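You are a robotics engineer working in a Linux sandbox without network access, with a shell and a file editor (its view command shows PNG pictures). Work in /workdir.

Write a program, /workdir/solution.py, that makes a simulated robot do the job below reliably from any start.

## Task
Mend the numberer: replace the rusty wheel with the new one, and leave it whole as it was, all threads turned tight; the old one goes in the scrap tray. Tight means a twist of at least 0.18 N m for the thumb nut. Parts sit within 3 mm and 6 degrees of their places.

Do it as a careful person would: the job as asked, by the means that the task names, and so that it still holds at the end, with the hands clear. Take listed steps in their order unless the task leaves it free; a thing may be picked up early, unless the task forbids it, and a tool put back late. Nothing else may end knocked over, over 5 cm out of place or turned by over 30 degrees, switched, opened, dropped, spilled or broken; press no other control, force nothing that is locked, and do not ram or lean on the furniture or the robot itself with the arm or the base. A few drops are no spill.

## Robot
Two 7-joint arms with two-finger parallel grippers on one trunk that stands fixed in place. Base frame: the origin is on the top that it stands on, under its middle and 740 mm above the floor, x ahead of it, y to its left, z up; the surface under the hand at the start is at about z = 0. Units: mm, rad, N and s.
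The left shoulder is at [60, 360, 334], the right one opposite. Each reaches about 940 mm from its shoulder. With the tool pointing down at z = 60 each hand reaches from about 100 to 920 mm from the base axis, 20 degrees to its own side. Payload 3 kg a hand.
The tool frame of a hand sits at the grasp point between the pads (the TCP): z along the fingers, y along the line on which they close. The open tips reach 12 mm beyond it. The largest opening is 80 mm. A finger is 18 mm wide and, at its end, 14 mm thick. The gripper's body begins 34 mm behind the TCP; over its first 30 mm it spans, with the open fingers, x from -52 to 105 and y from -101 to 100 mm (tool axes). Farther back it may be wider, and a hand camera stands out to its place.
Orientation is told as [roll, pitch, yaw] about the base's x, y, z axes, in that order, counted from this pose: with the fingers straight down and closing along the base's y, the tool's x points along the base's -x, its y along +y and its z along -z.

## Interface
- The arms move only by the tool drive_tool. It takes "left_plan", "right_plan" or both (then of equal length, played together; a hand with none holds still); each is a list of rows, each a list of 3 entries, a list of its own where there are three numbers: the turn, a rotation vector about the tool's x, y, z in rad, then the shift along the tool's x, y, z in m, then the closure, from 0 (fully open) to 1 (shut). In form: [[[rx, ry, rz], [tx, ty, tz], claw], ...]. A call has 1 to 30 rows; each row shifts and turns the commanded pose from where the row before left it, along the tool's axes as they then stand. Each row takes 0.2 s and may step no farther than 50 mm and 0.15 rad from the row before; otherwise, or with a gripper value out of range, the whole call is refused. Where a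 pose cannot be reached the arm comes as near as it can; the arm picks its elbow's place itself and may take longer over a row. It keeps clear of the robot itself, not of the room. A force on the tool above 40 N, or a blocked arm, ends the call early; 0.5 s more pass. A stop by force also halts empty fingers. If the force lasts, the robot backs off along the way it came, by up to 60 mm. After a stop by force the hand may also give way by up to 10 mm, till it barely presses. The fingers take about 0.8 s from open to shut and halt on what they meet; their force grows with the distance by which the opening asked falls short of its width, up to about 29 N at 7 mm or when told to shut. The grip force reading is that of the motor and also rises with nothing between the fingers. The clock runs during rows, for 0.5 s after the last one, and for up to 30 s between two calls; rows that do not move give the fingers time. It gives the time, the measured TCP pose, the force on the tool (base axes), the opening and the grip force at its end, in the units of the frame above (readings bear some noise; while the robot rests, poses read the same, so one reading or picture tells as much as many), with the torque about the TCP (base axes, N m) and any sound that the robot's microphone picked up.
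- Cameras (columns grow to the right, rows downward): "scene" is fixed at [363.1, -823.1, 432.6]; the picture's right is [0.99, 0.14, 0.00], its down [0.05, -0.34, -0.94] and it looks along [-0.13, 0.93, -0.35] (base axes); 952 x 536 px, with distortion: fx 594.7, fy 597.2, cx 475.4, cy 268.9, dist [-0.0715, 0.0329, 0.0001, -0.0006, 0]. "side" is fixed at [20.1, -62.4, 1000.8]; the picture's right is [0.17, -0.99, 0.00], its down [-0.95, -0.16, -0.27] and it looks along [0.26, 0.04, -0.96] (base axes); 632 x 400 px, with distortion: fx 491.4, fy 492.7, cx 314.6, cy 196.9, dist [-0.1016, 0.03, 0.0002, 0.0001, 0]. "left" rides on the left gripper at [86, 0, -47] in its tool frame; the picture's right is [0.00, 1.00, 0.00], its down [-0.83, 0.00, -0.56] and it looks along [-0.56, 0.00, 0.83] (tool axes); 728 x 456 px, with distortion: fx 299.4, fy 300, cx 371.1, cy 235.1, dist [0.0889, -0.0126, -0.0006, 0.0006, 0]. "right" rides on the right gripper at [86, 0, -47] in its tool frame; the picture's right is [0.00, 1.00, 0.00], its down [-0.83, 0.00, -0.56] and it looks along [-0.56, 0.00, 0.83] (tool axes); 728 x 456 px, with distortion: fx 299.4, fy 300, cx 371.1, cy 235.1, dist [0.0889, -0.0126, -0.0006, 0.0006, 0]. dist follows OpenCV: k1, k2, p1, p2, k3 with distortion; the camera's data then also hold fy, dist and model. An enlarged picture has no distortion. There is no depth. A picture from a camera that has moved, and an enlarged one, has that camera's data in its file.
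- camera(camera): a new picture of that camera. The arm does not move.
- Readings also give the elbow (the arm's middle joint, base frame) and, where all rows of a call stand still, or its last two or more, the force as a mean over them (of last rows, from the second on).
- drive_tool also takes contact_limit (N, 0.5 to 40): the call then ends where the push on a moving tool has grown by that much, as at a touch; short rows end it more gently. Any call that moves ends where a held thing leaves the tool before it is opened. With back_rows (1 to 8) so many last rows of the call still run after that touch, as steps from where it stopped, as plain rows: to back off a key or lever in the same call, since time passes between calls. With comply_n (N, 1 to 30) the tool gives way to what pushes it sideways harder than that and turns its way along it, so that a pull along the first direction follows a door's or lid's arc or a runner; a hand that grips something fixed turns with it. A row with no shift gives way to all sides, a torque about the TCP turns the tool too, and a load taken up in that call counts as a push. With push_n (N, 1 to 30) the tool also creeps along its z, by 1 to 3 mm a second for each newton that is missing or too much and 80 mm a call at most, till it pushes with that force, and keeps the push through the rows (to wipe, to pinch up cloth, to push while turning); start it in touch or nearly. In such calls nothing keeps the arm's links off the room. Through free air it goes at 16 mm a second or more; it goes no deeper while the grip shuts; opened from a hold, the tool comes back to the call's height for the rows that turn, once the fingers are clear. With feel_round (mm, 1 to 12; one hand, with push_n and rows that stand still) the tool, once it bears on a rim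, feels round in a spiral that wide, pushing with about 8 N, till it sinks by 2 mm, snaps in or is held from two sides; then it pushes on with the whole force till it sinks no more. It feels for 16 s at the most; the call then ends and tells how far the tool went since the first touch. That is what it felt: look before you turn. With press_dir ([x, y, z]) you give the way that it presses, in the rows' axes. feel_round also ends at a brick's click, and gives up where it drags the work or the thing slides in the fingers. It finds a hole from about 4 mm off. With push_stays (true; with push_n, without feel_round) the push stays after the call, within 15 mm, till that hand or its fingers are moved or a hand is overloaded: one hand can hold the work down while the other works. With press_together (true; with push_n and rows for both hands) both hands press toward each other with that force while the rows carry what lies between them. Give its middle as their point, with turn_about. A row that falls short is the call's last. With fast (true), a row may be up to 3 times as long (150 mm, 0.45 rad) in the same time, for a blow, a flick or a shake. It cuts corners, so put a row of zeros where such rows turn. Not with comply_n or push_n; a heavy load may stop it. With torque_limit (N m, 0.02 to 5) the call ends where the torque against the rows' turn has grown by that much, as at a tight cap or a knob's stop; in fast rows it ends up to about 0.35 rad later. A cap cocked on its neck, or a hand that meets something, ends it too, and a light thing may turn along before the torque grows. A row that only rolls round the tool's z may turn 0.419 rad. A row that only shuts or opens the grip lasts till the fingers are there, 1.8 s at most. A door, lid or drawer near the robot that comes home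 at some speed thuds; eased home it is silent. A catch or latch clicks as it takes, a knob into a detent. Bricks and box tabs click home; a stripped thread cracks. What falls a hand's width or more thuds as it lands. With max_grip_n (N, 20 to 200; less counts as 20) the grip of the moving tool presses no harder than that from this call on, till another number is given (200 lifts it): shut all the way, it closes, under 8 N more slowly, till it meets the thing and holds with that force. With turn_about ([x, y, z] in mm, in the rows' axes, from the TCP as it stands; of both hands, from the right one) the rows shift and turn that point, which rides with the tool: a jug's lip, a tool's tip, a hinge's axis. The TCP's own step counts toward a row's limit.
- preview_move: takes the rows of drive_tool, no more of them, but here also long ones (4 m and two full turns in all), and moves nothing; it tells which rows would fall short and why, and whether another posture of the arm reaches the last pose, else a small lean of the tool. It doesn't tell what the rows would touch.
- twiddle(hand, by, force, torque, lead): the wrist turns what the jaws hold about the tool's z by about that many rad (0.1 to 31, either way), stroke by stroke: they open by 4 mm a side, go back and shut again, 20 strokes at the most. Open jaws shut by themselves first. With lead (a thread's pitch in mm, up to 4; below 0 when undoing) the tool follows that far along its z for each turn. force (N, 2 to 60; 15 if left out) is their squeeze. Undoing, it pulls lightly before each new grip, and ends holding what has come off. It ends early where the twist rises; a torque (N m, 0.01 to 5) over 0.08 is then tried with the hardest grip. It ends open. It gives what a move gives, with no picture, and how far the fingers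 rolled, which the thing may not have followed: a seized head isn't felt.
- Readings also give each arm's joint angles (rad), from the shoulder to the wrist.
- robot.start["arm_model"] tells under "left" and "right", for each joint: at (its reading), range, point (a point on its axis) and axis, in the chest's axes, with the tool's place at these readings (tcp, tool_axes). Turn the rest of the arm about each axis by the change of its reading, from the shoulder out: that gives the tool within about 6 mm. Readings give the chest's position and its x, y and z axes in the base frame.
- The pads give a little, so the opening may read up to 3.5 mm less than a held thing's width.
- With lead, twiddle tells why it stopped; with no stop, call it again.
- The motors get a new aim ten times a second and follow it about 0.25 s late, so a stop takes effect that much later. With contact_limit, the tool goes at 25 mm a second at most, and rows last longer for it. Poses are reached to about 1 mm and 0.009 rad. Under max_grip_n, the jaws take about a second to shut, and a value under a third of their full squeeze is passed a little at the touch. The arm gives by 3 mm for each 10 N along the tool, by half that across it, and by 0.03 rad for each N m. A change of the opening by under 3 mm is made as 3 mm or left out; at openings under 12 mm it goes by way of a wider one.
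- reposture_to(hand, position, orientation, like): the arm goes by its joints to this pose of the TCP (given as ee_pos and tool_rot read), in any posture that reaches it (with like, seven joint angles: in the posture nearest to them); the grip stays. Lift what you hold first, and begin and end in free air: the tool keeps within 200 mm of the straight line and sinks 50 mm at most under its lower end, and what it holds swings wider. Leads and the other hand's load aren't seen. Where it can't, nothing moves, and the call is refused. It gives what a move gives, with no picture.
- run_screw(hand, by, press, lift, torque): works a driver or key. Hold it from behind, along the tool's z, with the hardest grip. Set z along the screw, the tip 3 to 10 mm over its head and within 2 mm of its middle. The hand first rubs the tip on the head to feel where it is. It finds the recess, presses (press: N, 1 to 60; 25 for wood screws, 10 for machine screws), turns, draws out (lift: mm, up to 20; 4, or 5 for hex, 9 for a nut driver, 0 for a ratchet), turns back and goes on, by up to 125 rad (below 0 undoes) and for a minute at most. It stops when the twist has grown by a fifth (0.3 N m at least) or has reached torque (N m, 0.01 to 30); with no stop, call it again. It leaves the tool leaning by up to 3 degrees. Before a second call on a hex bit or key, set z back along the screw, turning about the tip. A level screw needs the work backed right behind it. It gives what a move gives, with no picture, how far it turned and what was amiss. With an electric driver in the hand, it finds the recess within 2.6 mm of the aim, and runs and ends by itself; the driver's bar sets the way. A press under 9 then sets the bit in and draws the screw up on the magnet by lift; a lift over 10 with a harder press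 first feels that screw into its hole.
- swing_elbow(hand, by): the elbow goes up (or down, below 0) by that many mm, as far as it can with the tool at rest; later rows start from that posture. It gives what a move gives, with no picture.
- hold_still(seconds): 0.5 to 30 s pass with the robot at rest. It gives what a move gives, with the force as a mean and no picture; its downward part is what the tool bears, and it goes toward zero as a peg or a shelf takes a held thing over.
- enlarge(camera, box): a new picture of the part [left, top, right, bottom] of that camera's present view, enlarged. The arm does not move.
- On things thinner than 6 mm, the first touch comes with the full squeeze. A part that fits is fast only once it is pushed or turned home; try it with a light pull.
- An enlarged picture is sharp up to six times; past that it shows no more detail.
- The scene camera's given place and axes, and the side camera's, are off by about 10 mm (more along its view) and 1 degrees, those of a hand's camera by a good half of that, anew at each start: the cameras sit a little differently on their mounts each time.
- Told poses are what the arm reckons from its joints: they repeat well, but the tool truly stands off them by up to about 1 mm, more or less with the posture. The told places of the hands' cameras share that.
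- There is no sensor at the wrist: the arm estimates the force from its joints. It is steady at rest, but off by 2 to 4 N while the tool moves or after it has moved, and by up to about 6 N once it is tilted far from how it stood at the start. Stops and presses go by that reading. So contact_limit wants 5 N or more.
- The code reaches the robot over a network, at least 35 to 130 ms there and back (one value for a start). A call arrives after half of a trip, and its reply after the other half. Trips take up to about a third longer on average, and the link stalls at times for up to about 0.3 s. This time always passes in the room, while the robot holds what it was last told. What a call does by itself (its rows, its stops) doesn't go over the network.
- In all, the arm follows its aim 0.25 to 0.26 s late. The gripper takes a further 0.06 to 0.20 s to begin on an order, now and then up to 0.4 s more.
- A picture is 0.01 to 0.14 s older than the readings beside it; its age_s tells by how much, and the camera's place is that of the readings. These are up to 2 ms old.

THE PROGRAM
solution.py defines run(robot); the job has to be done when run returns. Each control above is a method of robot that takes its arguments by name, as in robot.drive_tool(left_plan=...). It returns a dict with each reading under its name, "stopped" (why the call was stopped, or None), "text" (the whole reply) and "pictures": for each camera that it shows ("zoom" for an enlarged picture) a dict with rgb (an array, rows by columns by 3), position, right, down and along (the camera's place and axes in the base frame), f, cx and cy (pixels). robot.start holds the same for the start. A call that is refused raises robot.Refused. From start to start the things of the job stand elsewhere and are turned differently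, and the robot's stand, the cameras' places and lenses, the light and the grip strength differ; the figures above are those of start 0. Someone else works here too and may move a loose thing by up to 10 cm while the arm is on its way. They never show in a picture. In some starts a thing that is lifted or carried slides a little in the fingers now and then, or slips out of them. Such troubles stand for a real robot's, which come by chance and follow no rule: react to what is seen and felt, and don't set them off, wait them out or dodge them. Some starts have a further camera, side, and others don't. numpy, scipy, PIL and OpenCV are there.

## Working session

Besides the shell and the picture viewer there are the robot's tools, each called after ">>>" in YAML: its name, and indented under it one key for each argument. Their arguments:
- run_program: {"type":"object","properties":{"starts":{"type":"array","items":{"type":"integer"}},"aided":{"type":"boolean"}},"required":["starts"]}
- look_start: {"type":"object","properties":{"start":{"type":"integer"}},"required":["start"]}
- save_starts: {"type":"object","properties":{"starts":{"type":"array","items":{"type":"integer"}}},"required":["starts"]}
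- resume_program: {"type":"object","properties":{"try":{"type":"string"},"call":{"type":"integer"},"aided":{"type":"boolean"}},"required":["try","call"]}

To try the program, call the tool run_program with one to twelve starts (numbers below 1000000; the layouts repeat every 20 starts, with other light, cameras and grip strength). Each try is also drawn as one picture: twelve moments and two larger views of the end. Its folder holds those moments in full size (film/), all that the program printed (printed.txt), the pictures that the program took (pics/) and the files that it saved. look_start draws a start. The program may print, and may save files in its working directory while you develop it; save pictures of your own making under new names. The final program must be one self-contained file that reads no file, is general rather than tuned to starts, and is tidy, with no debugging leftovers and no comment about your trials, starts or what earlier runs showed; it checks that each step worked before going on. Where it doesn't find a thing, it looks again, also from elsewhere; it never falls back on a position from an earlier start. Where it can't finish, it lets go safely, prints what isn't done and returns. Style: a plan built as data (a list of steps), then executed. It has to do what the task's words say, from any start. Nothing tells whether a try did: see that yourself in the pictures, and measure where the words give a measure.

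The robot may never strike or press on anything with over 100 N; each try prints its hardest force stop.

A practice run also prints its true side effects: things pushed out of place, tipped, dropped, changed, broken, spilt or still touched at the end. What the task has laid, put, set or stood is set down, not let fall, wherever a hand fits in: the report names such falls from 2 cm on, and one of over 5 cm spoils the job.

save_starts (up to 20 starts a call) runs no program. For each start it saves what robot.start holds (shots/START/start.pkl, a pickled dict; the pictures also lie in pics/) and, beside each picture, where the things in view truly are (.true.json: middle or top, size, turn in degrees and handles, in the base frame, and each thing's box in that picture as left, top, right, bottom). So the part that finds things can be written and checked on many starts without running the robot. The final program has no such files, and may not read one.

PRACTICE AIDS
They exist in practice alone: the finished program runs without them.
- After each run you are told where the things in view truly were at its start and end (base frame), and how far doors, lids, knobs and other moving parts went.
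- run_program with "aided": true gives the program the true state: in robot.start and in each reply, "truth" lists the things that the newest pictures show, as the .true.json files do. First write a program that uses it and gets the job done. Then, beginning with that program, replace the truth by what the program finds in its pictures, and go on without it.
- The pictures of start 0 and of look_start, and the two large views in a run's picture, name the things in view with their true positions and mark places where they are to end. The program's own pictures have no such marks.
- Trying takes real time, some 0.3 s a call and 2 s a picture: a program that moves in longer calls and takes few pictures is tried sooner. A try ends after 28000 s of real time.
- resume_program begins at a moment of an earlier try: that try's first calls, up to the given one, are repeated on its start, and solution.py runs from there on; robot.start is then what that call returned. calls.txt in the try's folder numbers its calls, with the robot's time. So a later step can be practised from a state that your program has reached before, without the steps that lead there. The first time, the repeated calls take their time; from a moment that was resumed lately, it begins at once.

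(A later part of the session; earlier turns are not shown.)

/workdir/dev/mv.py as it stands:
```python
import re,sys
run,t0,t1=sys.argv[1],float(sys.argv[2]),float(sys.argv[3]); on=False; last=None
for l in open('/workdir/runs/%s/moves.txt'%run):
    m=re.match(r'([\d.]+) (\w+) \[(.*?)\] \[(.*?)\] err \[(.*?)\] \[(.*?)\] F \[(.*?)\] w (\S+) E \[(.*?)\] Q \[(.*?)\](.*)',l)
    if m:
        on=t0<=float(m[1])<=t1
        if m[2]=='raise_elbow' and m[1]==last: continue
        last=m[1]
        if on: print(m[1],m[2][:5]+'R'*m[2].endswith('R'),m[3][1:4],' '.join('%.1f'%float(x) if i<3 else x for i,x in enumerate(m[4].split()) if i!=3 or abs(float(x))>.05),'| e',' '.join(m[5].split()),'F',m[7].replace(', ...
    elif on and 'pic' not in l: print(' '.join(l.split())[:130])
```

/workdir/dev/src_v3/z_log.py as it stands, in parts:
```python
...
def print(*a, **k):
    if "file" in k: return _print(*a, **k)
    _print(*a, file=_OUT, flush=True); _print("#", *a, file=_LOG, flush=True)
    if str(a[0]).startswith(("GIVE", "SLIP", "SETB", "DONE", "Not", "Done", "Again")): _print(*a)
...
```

```bash
cd /workdir/dev; grep -v "pic \|STEP locate\|find_tray" ../runs/032_start43/out.txt | cut -c1-120 | sed -n '/STEP fit/,$p' | head -60; python mv.py 032_start43 585 611 80 | cut -c1-170 | grep -v "^# STEP \(fit\|locate\)" | sed 's/| e.* F/F/' | tail -22
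```

```text
STEP fit ('new wheel', 'loose', 'unread') 419.7
STEP pick ('new wheel', 'loose', 'unread') 419.7
STEP drag ('new wheel', 'loose', 'unread') 419.7
Again, as a move fell short.
STEP back_off 437.5
STEP fit ('new wheel', 'lost', 'unread') 441.6
   fit [501.8  -46.59   0.04  -0.    -0.     0.13] 0.96  from [504. -45.   0.   0.]
STEP pick ('new wheel', 'loose', 'unread') 453.9
   fit [500.73 -46.55   0.15  -0.    -0.     0.14] 0.87  from [501.8  -46.59   0.04   0.13]
STEP park ('new wheel', 'held', 'unread') 468.2
   digits 2 1 [0.47 0.77]
   in_hand True [ -0.93  -0.06  -0.01   7.33  -0.57 -36.53] 
Again, as the new wheel has left the fingers.
STEP back_off 475.4
STEP fit ('new wheel', 'lost', '') 484.9
   fit [382.61 -74.21  45.79  -0.03  -0.07  -2.93] 0.77  from [384.68 -75.02  54.    -3.14]
   fit [380.75 -73.76  89.54  -0.01  -0.06  -2.86] 0.26  from [384.68 -75.02  90.    -3.14]
   fit [ 480.22 -175.58    0.03    0.     -0.      0.33] 0.9  from [ 483. -177.    0.    0.]
STEP pick ('new wheel', 'loose', 'unread') 495.2
   fit [ 478.8  -175.33   -0.07   -0.     -0.      0.33] 0.9  from [ 480.22 -175.58    0.03    0.33]
STEP park ('new wheel', 'held', 'unread') 510.0
   digits 2 4 [0.57 0.86]
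   in_hand True [   0.77   -0.3     0.14    0.4     0.29 -143.26] 
   fit [ 409.62 -325.09   -0.13    0.      0.      2.52] 0.92  from [ 410.   -325.      0.      2.51]
STEP pick ('new wheel', 'loose', '') 523.3
   fit [ 410.13 -324.92   -0.07    0.      0.      2.52] 0.89  from [ 409.62 -325.09    0.      2.52]
Again, as the new wheel has left the fingers.
STEP back_off 537.4
STEP fit ('new wheel', 'lost', '') 550.3
   fit [382.44 -74.16  46.27  -0.03  -0.07  -2.93] 0.74  from [384.68 -75.02  54.    -3.14]
   fit [380.95 -73.69  89.77  -0.01  -0.02  -2.85] 0.25  from [384.68 -75.02  90.    -3.14]
   fit [ 410.63 -327.83   -0.05    0.     -0.      0.03] 0.89  from [ 414. -333.    0.    0.]
STEP pick ('new wheel', 'loose', 'unread') 560.3
Again, as it found no way there; nothing moved.
STEP back_off 567.5
STEP fit ('new wheel', 'loose', 'unread') 572.3
STEP pick ('new wheel', 'loose', 'unread') 572.3
Again, as it found no way there; nothing moved.
STEP back_off 577.8
STEP fit ('new wheel', 'loose', 'unread') 582.3
STEP pick ('new wheel', 'loose', 'unread') 582.3
Again, as it found no way there; nothing moved.
STEP back_off 587.9
STEP fit ('new wheel', 'loose', 'unread') 592.5
STEP pick ('new wheel', 'loose', 'unread') 592.5
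Again, as it found no way there; nothing moved.
STEP back_off 599.5
STEP fit ('new wheel', 'loose', 'unread') 605.2
STEP pick ('new wheel', 'loose', 'unread') 605.2
Again, as it found no way there; nothing moved.
Not done, as it found no way there; nothing moved: put on the new wheel; put on the wheel 4; put on the wheel 5; put on 
STEP back_off 610.7
STEP back_off 610.7
596.0 repos  370.2 -109.3 330.0 0.2 -1.46 F 4.4 2.1 0.6 w 58.0 E 131 251 634 Q 0.95 0.15 0.07 1.85 -0.1 1.32 -0.41 
597.1 repos  380.3 -163.9 330.0 0.15 -1.8 F 2.9 2.4 0.7 w 58.0 E 143 218 616 Q 1.03 0.27 0.03 1.7 -0.12 1.29 -0.7 
598.3 repos  390.4 -218.6 330.0 0.1 -2.13 F 3.3 1.0 -0.7 w 58.0 E 161 187 592 Q 1.01 0.4 0.08 1.51 -0.13 1.28 -1. 
599.5 repos  400.5 -273.2 330.0 0.05 -2.46 F 0.8 1.5 -1.2 w 58.0 E 175 148 554 Q 1.06 0.57 0.04 1.25 -0.07 1.33 -1.35 
599.5 repos  400.5 -273.2 330.0 0.05 -2.46 F 0.8 1.5 -1.2 w 58.0 E 175 148 554 Q 1.06 0.57 0.04 1.25 -0.07 1.33 -1.35 
# Again, as it found no way there; nothing moved.
# STEP back_off 599.5
600.7 repos  390.4 -218.6 330.0 0.1 -2.13 F 2.9 -0.1 0.8 w 58.0 E 154 186 594 Q 1.08 0.4 -0.01 1.52 -0.09 1.27 -1.03 
601.9 repos  380.3 -163.9 330.0 0.15 -1.8 F 1.8 0.9 -0.5 w 58.0 E 138 218 618 Q 1.09 0.26 -0.05 1.71 -0.09 1.28 -0.72 
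603.0 repos  370.2 -109.3 330.0 0.2 -1.46 F 3.8 0.1 -1.0 w 58.0 E 125 249 634 Q 1.09 0.15 -0.08 1.85 -0.08 1.32 -0.42 
604.1 repos  360.1 -54.6 330.0 0.25 -1.13 F 3.2 0.1 0.5 w 58.0 E 114 282 647 Q 1.06 0.04 -0.1 1.99 -0.04 1.36 -0.16 
605.2 repos  350.0 0.0 330.0 0.3 -0.8 F 1.4 1.7 0.3 w 58.0 E 100 316 655 Q 1.01 -0.07 -0.13 2.12 0.02 1.4 0.09 
606.2 drive  350.0 0.0 330.0 0.3 -0.8 F 1.4 1.4 0.6 w 58.0 E 100 315 655 Q 1.01 -0.07 -0.13 2.11 0.01 1.4 0.08 
607.3 repos  362.1 -65.6 330.0 0.24 -0.7 F 1.9 2.0 0.3 w 58.0 E 120 276 644 Q 1.02 0.07 -0.09 1.95 0.06 1.36 0.21 
608.4 repos  374.2 -131.1 330.0 0.18 -0.59 F 2.3 2.1 1.1 w 58.0 E 142 239 626 Q 0.96 0.21 0.02 1.77 0.06 1.33 0.37 
609.5 repos  386.4 -196.7 330.0 0.12 -0.49 F 1.4 2.0 0.5 w 58.0 E 161 199 600 Q 1. 0.37 0.03 1.56 0.05 1.32 0.53 
610.7 repos  398.5 -262.3 330.0 0.06 -0.38 F 3.3 2.4 -0.3 w 58.0 E 179 153 557 Q 1.04 0.56 0.03 1.26 0.02 1.37 0.68 
610.7 repos  398.5 -262.3 330.0 0.06 -0.38 F 3.3 2.4 -0.3 w 58.0 E 179 153 557 Q 1.04 0.56 0.03 1.26 0.02 1.37 0.68 
# Again, as it found no way there; nothing moved.
# Not done, as it found no way there; nothing moved: put on the new wheel; put on the wheel 4; put on the wheel 5; put on the brid
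# STEP back_off 610.7
# STEP back_off 610.7
```

```bash
cd /workdir/dev; python mv.py 032_start43 424 442 120 | cut -c1-250 | sed 's/E .* Q/Q/'; echo; T=$(grep "STEP scrap" ../runs/032_start49/out.txt | head -1 | awk '{print $NF}'); python mv.py 032_start49 $(python -c "print($T+18)") $(python -c "print($T+62)") 160 | cut -c1-250 | sed 's/E .* Q [-0-9. ]*//'
```

```text
424.3 repos  521.7 112.4 190.0 0.48 -0.98 | e -0.58 0.17 -0.4 F 3.6 -0.3 0.0 w 0.0 Q 0.54 0.36 0.02 1.93 -0.2 1.31 -0.32 
425.3 repos  516.4 66.2 190.0 0.36 -1.35 | e 0.1 -0.02 -0.3 F 2.3 1.4 0.6 w 0.0 Q 0.62 0.31 0.02 2. -0.27 1.12 -0.56 
426.5 repos  511.1 20.0 190.0 0.24 -1.73 | e -0.61 -0.3 0.2 F 2.1 1.4 0.7 w 0.0 Q 0.68 0.29 0.02 2.05 -0.26 0.94 -0.86 
427.8 repos  505.8 -26.2 190.0 0.12 -2.1 | e -0.42 0.51 0.2 F 2.0 2.1 0.1 w 0.0 Q 0.7 0.31 0.04 2.04 -0.18 0.82 -1.24 
429.1 repos  500.5 -72.4 190.0 0. -2.48 | e -0.34 0.12 0.4 F 2.4 1.2 -0.4 w 0.0 Q 0.74 0.37 0.04 1.95 -0.02 0.83 -1.69 
430.7 drive  500.5 -72.4 65.1 0. -2.48 | e -0.34 -0.58 0.19 F 2.2 0.4 0.5 w 0.0 Q 0.73 0.61 0.05 1.95 -0.05 0.59 -1.67 
431.4 drive  500.5 -72.4 40.1 0. -2.48 | e 0.56 0.02 -0.31 F 3.3 -0.2 0.2 w 0.0 Q 0.75 0.66 0.03 1.93 -0.04 0.55 -1.68 
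434.0 drive con 500.5 -72.4 24.3 0. -2.48 | e -0.14 -0.18 -0.04 F 1.6 1.2 1.6 w 0.0 Q 0.74 0.7 0.03 1.92 -0.04 0.52 -1.68 stopped in row 10 (left hand): the force on the tool changed by as much as was asked; the commanded pose now lies 
436.0 drive pus 500.5 -42.4 24.3 0. -2.48 | e 0.56 -1.98 -0.14 F -0.1 -1.7 8.8 w 0.0 Q 0.7 0.66 0.04 2. -0.04 0.47 -1.71 
437.5 drive  501.1 -44.4 74.2 0. -2.48 | e -0.5 2.5 -4. F -0.6 1.7 -1.0 w 0.0 Q 0.69 0.55 0.04 2.04 -0.05 0.56 -1.71 
# Again, as a move fell short.
# STEP back_off 437.5
438.9 drive  500.6 -41.9 70.2 0. -2.48 | e 0.1 -0.1 -0.1 F -0.4 1.6 -0.8 w 43.6 Q 0.69 0.55 0.04 2.04 -0.05 0.56 -1.71 
441.6 drive  500.6 -41.9 180.0 0. -2.48 | e -0.3 -0.3 0. F 1.6 1.1 -0.2 w 43.6 Q 0.67 0.34 0.08 2.04 -0.04 0.77 -1.72 
# STEP fit ('new wheel', 'lost', 'unread') 441.6
# STEP locate ('new wheel', 'lost', 'unread') 441.6

360.1 repos  376.0 15.8 190.0 0.66 -1.56 | e -0.03 -0.36 0.3 F -0.2 2.6 -2.1 w 44.3 [([376.0, 18.0, 177.0], -53.0, 4)]
361.1 repos  372.6 62.6 190.0 0.66 -1.24 | e -0.01 0.37 0.1 F 1.0 2.0 -0.7 w 44.3 [([372.0, 65.0, 177.0], -35.0, 4)]
362.1 repos  369.2 109.5 190.0 0.66 -0.92 | e -0.28 0.4 -0.2 F 0.6 2.2 -1.0 w 44.3 [([368.0, 112.0, 177.0], -17.0, 4)]
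363.1 repos  365.8 156.4 190.0 0.66 -0.6 | e 0.44 -0.27 0.4 F 0.5 2.9 -0.8 w 44.3 [([365.0, 158.0, 177.0], 2.0, 4)]
# find_tray [305.55 196.27 0. 0. -0. 1.89]
# in_hand True [ 1.28 -0.18 -2.11 2.2 -1.16 -0.81]
365.1 repos  334.6 176.7 190.0 0.53 -0.43 | e 0.22 0.61 0.2 F -0.5 2.0 -1.2 w 44.3 [([335.0, 177.0, 177.0], 12.0, 11)]
366.2 repos  303.4 197.0 190.0 0.4 -0.25 | e 0.1 0.6 -0.5 F 1.0 1.3 -2.3 w 43.9 [([305.0, 197.0, 173.0], 24.0, 21)]
366.8 drive  304.0 197.0 177.7 0.41 -0.25 | e 0. 0. 0. F 0.2 1.7 0.4 w 14.6 stopped in row 1 (left hand): the held thing left the tool; the commanded pose is now the measured one [('heard', 'thud')]
# Again, as the wheel 3 has left the fingers.
# STEP back_off 366.8
368.3 drive  304.0 197.0 177.7 0.41 -0.25 | e 0.1 -0.2 0.2 F -0.3 1.8 0.1 w 43.9 
369.1 drive  304.0 197.0 180.0 0.41 -0.25 | e 0. 0. -0.4 F -0.6 1.6 1.1 w 43.9 
# STEP scrap ('wheel 3', 'lost', '') 369.1
# STEP locate ('wheel 3', 'lost', '') 369.1
370.2 repos  324.2 128.8 180.0 0.43 -0.34 | e 0.04 -0.15 0.2 F -0.1 2.0 0.7 w 43.9 
371.3 repos  344.3 60.7 180.0 0.45 -0.43 | e -0.32 -0.11 -0.1 F 0.7 2.3 0.5 w 43.9 
372.5 repos  364.5 -7.4 180.0 0.48 -0.51 | e -0.17 -0.06 -0.1 F -0.8 2.7 -0.3 w 43.9 
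373.8 repos  384.6 -75.6 180.0 0.5 -0.6 | e -0.43 0.09 -0.1 F 1.1 1.7 0.3 w 43.9 
374.5 drive  384.6 -75.6 165.0 0.5 -0.6 | e -0.13 -0.01 0. F 0.2 2.3 0.9 w 43.9 
# fit [382.24 -74.56 46.94 -0.03 -0.08 3.35] 0.0 from [384.63 -75.59 54. 3.14]
# fit [380.24 -73.67 92.02 -0.01 -0.02 3.45] 0.0 from [384.63 -75.59 90. 3.14]
376.5 drive  384.6 -75.6 165.0 0.5 -0.6 | e -0.23 0.09 0. F 0.2 2.4 0.7 w 80.0 
378.7 drive  384.6 -75.6 400.0 0.5 -0.6 | e -0.33 0.29 0.8 F 0.7 2.5 -0.7 w 80.0 
379.8 repos  392.3 -72.8 400.0 0.45 -0.3 | e 0.48 0.69 -0.4 F -0.1 1.8 0.2 w 80.0 
380.8 repos  400.0 -70.0 400.0 0.4 0. | e -0.3 0. -0.3 F 0.7 0.7 0.1 w 80.0 
# find_tray [311.82 197.86 0. 0. 0. 1.92]
# fit [ 338.26 -217.32 -0. 0. -0. 0.32] 0.0 from [ 327. -201. 0. 0.]
# fit [294.48 118.52 -0. 0. -0. 0.31] 0.0 from [306. 108. 0. 0.]
# fit [375.67 168.42 0.01 0. -0. 0.3 ] 0.12 from [399. 192. 0. 0.]
# fit [ 294.99 -219.85 -0. 0. -0. 0.61] 0.16 from [ 288. -201. 0. 0.]
# fit [364.81 157.3 0. -0. 0. 0.49] 0.07 from [372. 132. 0. 0.]
# fit [125.84 352.02 0. -0. -0. 0.5 ] 0.0 from [144. 366. 0. 0.]
# fit [402.11 -74.76 17.5 -0. -0. -0. ] 0.0 from [402.63 -75.61 17.5 -0. ]
# fit [343.43 186.2 3.97 0. 0. 2.33] 0.73 OVER from [311.82 197.86 4. 1.92]
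# STEP fit ('new wheel', 'loose', 'unread') 380.8
# STEP locate ('new wheel', 'loose', 'unread') 380.8
385.5 drive  400.0 -70.0 400.0 0.4 0. | e -0.4 0. -0.2 F 0.8 0.7 0.0 w 58.0 
386.6 repos  403.3 -100.6 400.0 0.33 -0.33 | e 0.3 0.12 -0.7 F 0.4 1.2 1.5 w 58.0 
387.6 repos  406.6 -131.2 400.0 0.27 -0.67 | e -0.41 0.14 -0.1 F 0.3 0.1 0.8 w 58.0 
388.8 repos  409.9 -161.9 400.0 0.2 -1. | e -0.01 -0.14 0.3 F 1.9 1.7 0.5 w 58.0 
389.9 repos  413.2 -192.5 400.0 0.13 -1.34 | e 0.18 0.28 0. F 1.9 1.2 0.5 w 58.0 
391.1 repos  416.5 -223.1 400.0 0.07 -1.67 | e -0.02 0.4 -0.7 F 0.5 0.5 0.4 w 58.0 
392.3 repos  419.8 -253.7 400.0 0. -2. | e -0.33 -0.18 0.2 F 0.9 0.3 -0.3 w 58.0 
395.2 drive  419.8 -253.7 48.1 0. -2. | e 0.67 -0.48 0.51 F 0.6 0.5 0.9 w 58.0 
# fit [ 419.45 -253.4 0.25 -0. 0. 0.19] 0.92 from [ 419.83 -253.72 -0.01 0.19]
396.2 drive  419.5 -253.4 33.1 -0. -2. | e 0.14 0.26 0.11 F 0.8 0.4 0.2 w 58.0 
398.8 drive con 419.4 -253.4 13.1 -0. -2. | e -0.25 0.29 0.31 F 0.9 -0.3 0.1 w 58.0 
400.5 drive  419.4 -253.4 13.1 -0. -2. | e -0.25 0.29 0.41 F 0.6 -0.2 0.3 w 44.5 
401.8 drive  419.4 -253.4 53.1 -0. -2. | e 0.35 0.19 0.11 F 1.0 0.6 -1.8 w 44.5 [([420.0, -253.0, 46.0], 101.0, 0)]
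# STEP park ('new wheel', 'held', 'unread') 401.8
# digits 2 0 [0.36 0.85]
# in_hand True [ 0.29 0.34 0.09 -0.79 0.57 -0. ]
402.8 drive  419.4 -253.4 53.4 -0. -2. | e 0.45 0.09 0.38 F 1.3 0.3 -1.5 w 44.5 [([420.0, -253.0, 46.0], 101.0, 0)]
404.0 repos  421.4 -249.9 53.4 0. -1.64 | e 0.09 -0.11 0.18 F 0.7 -0.2 -0.8 w 44.5 [([422.0, -250.0, 46.0], 122.0, 0)]
```

```bash
cd /workdir/dev; cat build.sh; wc -l src/*; cat src/a_core.py src/b_hand.py
```

```text
#!/bin/sh
cd /workdir/dev/src; cat a_core.py b_hand.py c_room.py d_vision.py d_eyes.py e_job.py "$@" > /workdir/solution.py; python -m py_compile /workdir/solution.py && wc -l /workdir/solution.py
  101 src/a_core.py
  163 src/b_hand.py
  250 src/c_room.py
  282 src/d_eyes.py
   41 src/d_true_eyes.py
  187 src/d_vision.py
  553 src/e_job.py
  180 src/e_job0.py
    4 src/x_elbow.py
    9 src/x_glyph.py
   19 src/x_probe.py
    7 src/x_survey.py
   10 src/y_flip.py
   62 src/z_log.py
 1868 total
"""Mend the numberer: swap its rusty wheel for the new one and scrap the old one.

The left hand does the work and the looking; the right one helps to turn over a part that has
fallen on its back. A pose is (x, y, z, roll, lean, yaw) in mm and rad.
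A hand's frame is upright when the fingers point down: they close along y, the camera is at -x.
A part's frame lies on its underside, in the middle of the hole that goes on the spindle.
"""
import contextlib
import copy
import itertools
import math
import re
from dataclasses import dataclass

import cv2
import numpy as np
from scipy.optimize import least_squares
from scipy.spatial.transform import Rotation

TURN = 2 * math.pi
FLAT = TURN / 10                     # from one digit of a wheel to the next
TOOL = np.diag([-1.0, 1.0, -1.0])    # the robot's tool axes in the hand's frame


class Setback(Exception):
    """A step went wrong in a way that another attempt may put right."""


class Slipped(Setback):
    """The held part has left the fingers."""


class GiveUp(Exception):
    """The job cannot be finished."""


# ---------------------------------------------------------------- geometry

def pose(x=0.0, y=0.0, z=0.0, roll=0.0, lean=0.0, yaw=0.0):
    return np.array([x, y, z, roll, lean, yaw], float)


def matrix(p):
    m = np.eye(4)
    m[:3, :3] = Rotation.from_euler("xyz", p[3:]).as_matrix()
    m[:3, 3] = p[:3]
    return m


def wrap(angle, period=TURN):
    return (angle + period / 2) % period - period / 2


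def vector(m, near_yaw=0.0):
    p = np.r_[m[:3, 3], Rotation.from_matrix(m[:3, :3]).as_euler("xyz")]
    p[5] = near_yaw + wrap(p[5] - near_yaw)
    return p


def chain(a, b, near_yaw=0.0):
    """Pose b, which is given in frame a, in a's own parent frame."""
    return vector(matrix(a) @ matrix(b), near_yaw)


def inverse(p):
    return vector(np.linalg.inv(matrix(p)))


def carry(p, points):
    m = matrix(p)
    return np.asarray(points, float) @ m[:3, :3].T + m[:3, 3]


def at_height(p, z):
    return np.r_[p[:2], z, p[3:]]


def raised(p, dz):
    return at_height(p, p[2] + dz)


def apart(a, b):
    return float(np.linalg.norm(np.asarray(a)[:2] - np.asarray(b)[:2]))


def tilt(p):
    return math.acos(np.clip(matrix(p)[2, 2], -1, 1))


def between(start, goals, step, turn):
    """Evenly spaced poses from start through the goals, without start itself."""
    way = []
    for goal in goals:
        change = goal - start
        n = max(1, math.ceil(np.linalg.norm(change[:3]) / step),
                math.ceil(np.linalg.norm(change[3:]) / turn))
        way += [start + change * (i + 1) / n for i in range(n)]
        start = goal
    return way


# ---------------------------------------------------------------- the arms

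class Arm:
    """The postures of an arm that keep its elbow on top, and so away from the wall."""

    def __init__(self, start, side):
        model, chest = start["arm_model"][side], np.array(start["chest axes"])
        self.zero, self.limits = np.array(model["at"]), np.array(model["range"])
        self.swivel = 0.0 if side == "left" else -0.25       # turns the right shoulder out of the way
        self.limits[5, 0] = 0.1      # a straight wrist would make the elbow swing out
        self.points = model["point"] @ chest + start["chest position"]
        self.axes = model["axis"] @ chest / np.linalg.norm(model["axis"], axis=1)[:, None]
        self.tcp = model["tcp"] @ chest + start["chest position"]
        self.hand_axes = Rotation.from_matrix((model["tool_axes"] @ chest).T @ TOOL).as_matrix()

    def links(self, joints):
        """Each joint's point and axis, and the hand's place and axes."""
        turn, shift, points, axes = np.eye(3), np.zeros(3), [], []
        for point, axis, angle in zip(self.points, self.axes, joints - self.zero):
            points.append(turn @ point + shift)
            axes.append(turn @ axis)
            turn = turn @ cv2.Rodrigues(axis * angle)[0]
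            shift = points[-1] - turn @ point
        return np.array(points), np.array(axes), turn @ self.tcp + shift, turn @ self.hand_axes

    def posture(self, goal, margin=0.0):
        """The joint angles for the hand's pose, or None if they come within margin of a limit."""
        x, y, _ = carry(goal, (0, 0, 200)) - self.points[0]
        bearing, sense = math.atan2(y, x), np.sign(self.axes[0, 2])
        joints = np.array([sense * bearing, 0.3, self.swivel, 2.2, 0, 1.2, sense * (bearing - goal[5])])
        wanted = matrix(goal)[:3, :3]
        for _ in range(20):
            points, axes, tcp, hand_axes = self.links(joints)
            miss = np.r_[goal[:3] - tcp, 300 * cv2.Rodrigues(wanted @ hand_axes.T)[0][:, 0]]
            if np.linalg.norm(miss) < 1:
                inside = np.minimum(joints - self.limits[:, 0], self.limits[:, 1] - joints)
                inside[3] = min(4 * inside[3], joints[3] - 0.6)     # the elbow may fold nearly all the way
                return joints if inside.min() > margin else None
            slopes = np.c_[np.cross(axes, tcp - points), 300 * axes].T * [1, 1, 0, 1, 1, 1, 1]
            step = np.linalg.lstsq(slopes, miss, rcond=None)[0]
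            joints = joints + step / max(1, 2 * np.abs(step).max())
        return None


class Hand:
    """Moves one arm to poses in the base frame and keeps track of its commanded pose."""

    def __init__(self, robot, side):
        self.robot, self.side, self.reply = robot, side, robot.start
        self.arm = Arm(robot.start, side)
        self.aim = pose()
        self.aim = self.pose
        self.opening = 80.0
        self.load = None
        self.barred = []             # poses that the robot would not take

    def reading(self, name):
        return self.reply[f"{self.side}_{name}"]

    @property
    def width(self):
        return self.reading("width")

    @property
    def pose(self):
        """The measured pose, its yaw wound up as far as the commanded one."""
        p = np.r_[self.reading("ee_pos"), self.reading("tool_rot")].astype(float)
        p[5] = self.aim[5] + wrap(p[5] - self.aim[5])
        return p

    def rows(self, way):
        rows, before = [], matrix(self.aim)
        for p in way:
            step = np.linalg.inv(before) @ matrix(p)
            turn = TOOL @ Rotation.from_matrix(step[:3, :3]).as_rotvec()
            rows.append([turn.tolist(), (TOOL @ step[:3, 3] / 1000).tolist(), 1 - self.opening / 80])
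            before = matrix(p)
        return {f"{self.side}_plan": rows}

    def check_load(self):
        if self.load and self.width < self.load.kind.width - 8:
            raise Slipped(f"the {self.load.name} has left the fingers")

    def check_arrival(self, stop):
        off = self.pose - self.aim
        if stop or np.linalg.norm(off[:3]) > 4 or np.linalg.norm(off[3:]) > 0.04:
            if not stop:
                self.barred.append(self.aim)
                self.aim = self.pose
            raise Setback(f"a move was stopped ({stop})" if stop else "a move fell short")

    def drive(self, way, **options):
        """Play the way, and return why it was stopped, if it was."""
        for i in range(0, len(way), 30):
            piece, start = way[i:i + 30], self.aim
            self.reply = self.robot.drive_tool(**self.rows(piece), **options)
            stop, self.aim = self.reply["stopped"], piece[-1]
            if stop:
                line = np.array([start] + between(start, piece, 0.1, 0.002))
                self.aim = line[np.linalg.norm(line[:, :3] - self.pose[:3], axis=1).argmin()]
                if "row's line" not in stop:
                    self.aim = self.pose
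            self.check_load()
            if stop:
                return stop
        return None

    def move(self, *goals, step=30):
        """Go through the goals in straight lines."""
        if not all(np.allclose(goal, self.aim) for goal in goals):
            self.check_arrival(self.drive(between(self.aim, goals, step, 0.13)))

    def reposture(self, goal):
        """Go to a goal close by, joint by joint, ending with the elbow on top."""
        joints = self.arm.posture(goal)
        if joints is None:
            raise Setback("a pose is out of reach")
        try:
            self.reply = self.robot.reposture_to(hand=self.side, position=goal[:3].tolist(),
                                                 orientation=wrap(goal[3:]).tolist(), like=joints.tolist())
        except self.robot.Refused:
            self.barred.append(goal)
            raise
        self.aim = goal
        if self.reply["stopped"]:
            self.aim = self.pose
        self.check_load()
        self.check_arrival(self.reply["stopped"])

    def touch(self, goal, force):
        """Go slowly toward the goal until a touch, and return how far short of it that was."""
        self.drive(between(self.aim, [goal], 2, 0.13), contact_limit=force)
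        return np.linalg.norm(self.pose[:3] - goal[:3])

    def lower(self, z, force=7):
        """Go straight down to z or to a touch, and return the height reached."""
        self.touch(at_height(self.aim, z), force)
        return self.pose[2]

    def press(self, way, **options):
        """Play the way while pressing down lightly, and return the height reached."""
        down = TOOL @ matrix(self.aim)[:3, :3].T @ [0, 0, -1.0]
        self.drive(way, push_n=8, press_dir=down.tolist(), **options)
        self.aim = self.pose
        return self.aim[2]

    def feel(self, radius):
        """Feel round on a rim for the way down, and return the height reached."""
        return self.press([self.aim] * 2, feel_round=radius)

    def jaws(self, opening):
        self.opening = min(opening, 80)
        self.drive([self.aim] * 2)
        return self.width

    def twiddle(self, **options):
        wrist = self.reading("joint angles")[6]
        self.reply = self.robot.twiddle(hand=self.side, **options)
        self.aim = self.aim + pose(yaw=self.reading("joint angles")[6] - wrist)
        self.aim, self.opening = self.pose, self.width
        return self.reply["stopped"] or ""
```

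```bash
cd /workdir/dev; cat src/c_room.py
```

```text
# ---------------------------------------------------------------- shapes

def polygon(radius, corners, turn=0.0):
    angles = turn + np.arange(corners) * TURN / corners
    return radius * np.c_[np.cos(angles), np.sin(angles)]


def rectangle(x0, x1, y0, y1):
    return np.array([[x0, y0], [x1, y0], [x1, y1], [x0, y1]], float)


class Solid:
    """A convex prism with circles (x, radius, z) on its top and on its underside."""

    def __init__(self, outline, low, high, top=(), under=(), creases=False, spacing=2.0):
        sides = np.roll(outline, -1, 0) - outline
        lengths = np.linalg.norm(sides, axis=1)
        along = np.c_[sides / lengths[:, None], 0 * lengths]
        outward = np.cross(along, [0, 0, 1])
        self.normals = np.vstack([[0, 0, -1], [0, 0, 1], outward])
        self.offsets = np.r_[-low, high, (outward[:, :2] * outline).sum(1)]
        self.creases = creases

        def spread(length):
            n = max(1, round(length / spacing))
            return (np.arange(n) + 0.5) / n

        edges = []                   # point, direction, the two faces that meet there
        for i, (corner, side) in enumerate(zip(outline, sides)):
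            for face, z in enumerate((low, high)):
                edges += [[*(corner + t * side), z, *along[i], face, i + 2] for t in spread(lengths[i])]
            before = (i - 1) % len(outline)
            edges += [[*corner, low + t * (high - low), 0, 0, 1, before + 2, i + 2] for t in spread(high - low)]
        for face, circles in enumerate((under, top)):
            for x, r, z in circles:
                edges += [[x + r * math.cos(a), r * math.sin(a), z, -math.sin(a), math.cos(a), 0, face, -1]
                          for a in TURN * spread(1.5 * TURN * r)]
        edges = np.array(edges)
        self.points, self.tangents, self.faces = edges[:, :3], edges[:, 3:6], edges[:, 6:].astype(int)

    def mirrored(self, height):
        """The solid as it stands when its part, of that height, lies on its back."""
        other, down = copy.copy(self), [1, 1, -1]
        other.points, other.tangents = self.points * down + [0, 0, height], self.tangents * down
        other.normals, other.offsets = self.normals * down, self.offsets - self.normals[:, 2] * height
        return other

    def edges(self, eye):
        facing = np.r_[self.normals @ eye > self.offsets, False][self.faces]
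        shown = facing.any(1) if self.creases else facing[:, 0] != facing[:, 1]
        return self.points[shown], self.tangents[shown]

    def hides(self, points, eye):
        room = self.offsets - points @ self.normals.T
        rate = (eye - points) @ self.normals.T
        share = room / np.where(np.abs(rate) < 1e-9, 1e-9, rate)
        enter = np.where(rate < 0, share, 0).max(1)
        leave = np.where(rate >= 0, share, 1).min(1)
        return (leave - np.maximum(enter, 0)) * np.linalg.norm(eye - points, axis=1) > 0.5


def block(low, high, margin=0.0):
    """A box that serves only to hide what lies behind it."""
    (x0, y0, z0), (x1, y1, z1) = np.subtract(low, margin), np.add(high, margin)
    return Solid(rectangle(x0, x1, y0, y1), z0, z1, spacing=1000)


def box_points(low, high, spacing=12):
    """Points on the faces of a box."""
    axes = [np.linspace(a, b, 1 + math.ceil((b - a) / spacing)) for a, b in zip(low, high)]
    grid = np.stack(np.meshgrid(*axes), -1).reshape(-1, 3)
    return grid[((grid == low) | (grid == high)).any(1)]


def box_distance(place, low, high, points):
    m = matrix(place)
    local = m[:3, :3].T @ (points - m[:3, 3]).T
    outside = np.maximum(np.c_[list(low)] - local, local - np.c_[list(high)])
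    return np.sqrt((np.maximum(outside, 0) ** 2).sum(0)) + np.minimum(outside.max(0), 0)


# ---------------------------------------------------------------- the parts and the room

WHEEL_COUNT = 5
WHEEL_HEIGHT = 12.0
BASE_TOP = 17.5
STACK_FOOT = 30.0
BRIDGE_SEAT = 91.0
NUT_SEAT = 100.0
THREAD_START = 108.6                 # where the nut rests before it is turned
STUD_TIP = 111.0
POST = 46.0                          # from the spindle to the bridge's other support
PITCH = 1.25
TRAY_FLOOR = 4.0
LEAFLET_SLOPE = math.pi / 3
LEAFLET_SIZE = (310.0, 424.0)
LEAN = 0.66                          # lets the palm pass beside the stud


def grip(yaw, lean=0.0, x=0.0, z=0.0):
    """The hand's pose in a part's frame, with the finger tips just above z."""
    height = z + 1.1 + 12 * math.cos(lean) + 9 * abs(math.sin(lean))
    return chain(pose(x, yaw=yaw), pose(4.5 * lean, z=height, lean=lean))


@dataclass(eq=False)
class Kind:
    shape: list
    low: tuple                       # corners of the bounding box
    high: tuple
    yaws: np.ndarray                 # the turns in which it looks different
    width: float                     # between the pads
    opening: float
    grips: list
    seat_grips: list                 # those that suit the work on the spindle

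    @property
    def middle(self):
        return np.add(self.low, self.high) / 2

    def lying(self, overturned):
        return [solid.mirrored(self.high[2]) for solid in self.shape] if overturned else self.shape


LEANS = (0.0, 0.2, 0.4, LEAN, -0.25)
BRIDGE_OUTLINE = rectangle(-17.9, 59.8, -14.9, 14.9)
NUT_OUTLINE = polygon(14.95, 24)
WHEEL = Kind([Solid(polygon(24.0, 10, FLAT / 2), 0.4, 8.45,
                    top=[(0, 11.0, 12.0), (0, 6.4, 12.0)], under=[(0, 11.0, 0.0), (0, 6.4, 0.0)])],
             (-24, -24, 0), (24, 24, 12), np.arange(4) * FLAT / 4, 44.6, 58,
             [grip((k + 0.5) * FLAT, lean) for lean in LEANS for k in range(10)], [grip(1.5 * FLAT, LEAN)])
BRIDGE = Kind([Solid(BRIDGE_OUTLINE, 0, 9, creases=True,
                     top=[(0, 4.5, 9.0), (POST, 4.5, 9.0)], under=[(0, 4.5, 0.0), (POST, 4.5, 0.0)])],
              (-18, -15, 0), (60, 15, 9), np.arange(36) * math.pi / 36, 29.6, 44,
              [grip(yaw, lean, x) for lean in LEANS for x in (21, 4, 38) for yaw in (0, math.pi)], [grip(0, x=21)])
NUT = Kind([Solid(NUT_OUTLINE, 6.3, 15.8, top=[(0, 13.7, 17.0), (0, 4.3, 17.0)]),
            Solid(polygon(9.0, 20), 0, 6.3, under=[(0, 4.3, 0.0)])],
           (-15, -15, 0), (15, 15, 17), np.zeros(1), 28.8, 44,
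           [grip(k * TURN / 12, lean, z=4) for lean in LEANS for k in range(12)],
           [grip(k * TURN / 12, z=4) for k in range(12)])
BASE_SHAPE = [Solid(rectangle(-39.7, 74.7, -49.7, 49.7), 3.7, BASE_TOP, spacing=4)]
NUMBERER_SHAPE = BASE_SHAPE + [Solid(BRIDGE_OUTLINE, BRIDGE_SEAT, NUT_SEAT),
                               Solid(NUT_OUTLINE, NUT_SEAT + 6.3, NUT_SEAT + 15.8)]
TRAY_SHAPE = [Solid(rectangle(-68.5, 68.5, -53.5, 53.5), 0, 32, spacing=6)]


@dataclass(eq=False)
class Part:
    name: str
    kind: Kind
    seat: np.ndarray                 # its place in the numberer's frame
    state: str = "seated"            # seated, askew (on the spindle), held, loose, lost or scrapped
    pose: np.ndarray = None          # in the base frame, when last seen
    held: np.ndarray = None          # in the hand's frame
    rusty: bool = False
    unread: bool = False             # it is not known which digit faces where
    overturned: bool = False         # it lies on its back; its frame is then on its top

    @property
    def shape(self):
        return self.kind.lying(self.overturned)

    @property
    def good_grips(self):
        """The grips that suit its next step: leaning for the tray, upright to read it or turn it over."""
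        if self.rusty or self.unread or self.overturned:
            return [g for g in self.kind.grips if abs(g[4] - LEAN * self.rusty) < 0.1]
        return self.kind.seat_grips

    def turned(self, place, angle):
        """That pose, turned about the upright line through the part's middle."""
        middle = carry(place, self.kind.middle)
        return chain(pose(*middle, yaw=angle), place - pose(*middle), place[5])


FIXTURES = [((-90, -60, 0), (90, 60, 110)), ((-25, -25, 0), (25, 25, 900)),          # the trunk
            *(((-100, y - 80, 0), (130, y + 80, 140)) for y in (-360, 360)),         # the arms' feet
            *(((0, y - 58, 0), (118, y + 58, 400)) for y in (-360, 360))]
HAND_BODY = np.vstack([box_points(*corners) for corners in (
    ((-19, -101, 34), (19, 101, 50), 12),        # palm
    ((-27, -102, 50), (27, 102, 105), 20),
    ((28, -17, 34), (52, 17, 82), 12),           # block opposite the camera
    ((-101, -20, 40), (-80, 20, 60), 12),        # camera
    ((-110, -20, 60), (-72, 20, 85), 14),
    ((-72, -8, 62), (-27, 8, 95), 14),
    ((-70, -70, 105), (70, 70, 165), 30),        # wrist
    ((-45, -45, 190), (45, 45, 290), 45))])


def finger_boxes(opening):
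    return [((-half, y, low), (half, y + thick, high))
            for half, thick, low, high in ((9, 14, -12, 10), (11, 26, 10, 34))
            for y in (opening / 2, -opening / 2 - thick)]


def hand_points(opening, load=None):
    points = [HAND_BODY] + [box_points(low, high, 9) for low, high in finger_boxes(opening)]
    if load:
        points.append(carry(load.held, box_points(load.kind.low, load.kind.high)))
    return np.vstack(points)


class Room:
    """Where things stand, and how much room that leaves the hand."""

    def __init__(self, parts):
        self.parts = parts
        self.numberer = self.tray = self.leaflet = None

    def home(self, part):
        return chain(self.numberer, part.seat)

    def place_numberer(self, place):
        self.numberer = place
        for part in self.parts:
            if part.state == "seated":
                part.pose = None if place is None else self.home(part)

    def boxes(self, without=()):
        boxes = [(p.pose, p.kind.low, p.kind.high) for p in self.parts
                 if p.state not in ("held", "lost") and p.pose is not None and p not in without]
        if self.numberer is not None:
            boxes += [(self.numberer, (-40, -68, 0), (75, 68, 5)),
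                      (self.numberer, (-40, -50, 0), (75, 50, BASE_TOP)),
                      (self.numberer, (-26, -26, 0), (58, 26, STACK_FOOT)),
                      (self.numberer, (-6, -6, 0), (6, 6, STUD_TIP)),
                      (self.numberer, (POST - 6, -6, 0), (POST + 6, 6, 103))]
        if self.tray is not None and "tray" not in without:
            boxes += [(self.tray, (-70, y - 3, 0), (70, y + 3, 32)) for y in (-52, 52)]
            boxes += [(self.tray, (x - 3, -55, 0), (x + 3, 55, 32)) for x in (-67, 67)]
            boxes.append((self.tray, (-70, -55, 0), (70, 55, TRAY_FLOOR)))
        if self.leaflet is not None:
            boxes.append(self.leaflet)
        return boxes + [(pose(), *corners) for corners in (*FIXTURES, *self.walls())]

    def walls(self):
        """What stands round the bench: ahead behind the leaflet, and at both ends."""
        ahead = 630 if self.leaflet is None else max(630, self.leaflet[0][0] + 200)
        left, right = (500, -575) if self.numberer is None else self.numberer[1] + [575, -600]
        return [((ahead, -900, 0), (990, 900, 900)),
                ((-300, left, 0), (990, 900, 900)), ((-300, -900, 0), (990, right, 900))]

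    def clearance(self, points, without=()):
        """The distance from each of the points to the nearest thing in the room."""
        return np.min([box_distance(*box, points) for box in self.boxes(without)], axis=0)

    def room_along(self, way, body, without=()):
        return float(self.clearance(np.vstack([carry(p, body) for p in way]), without).min())
```

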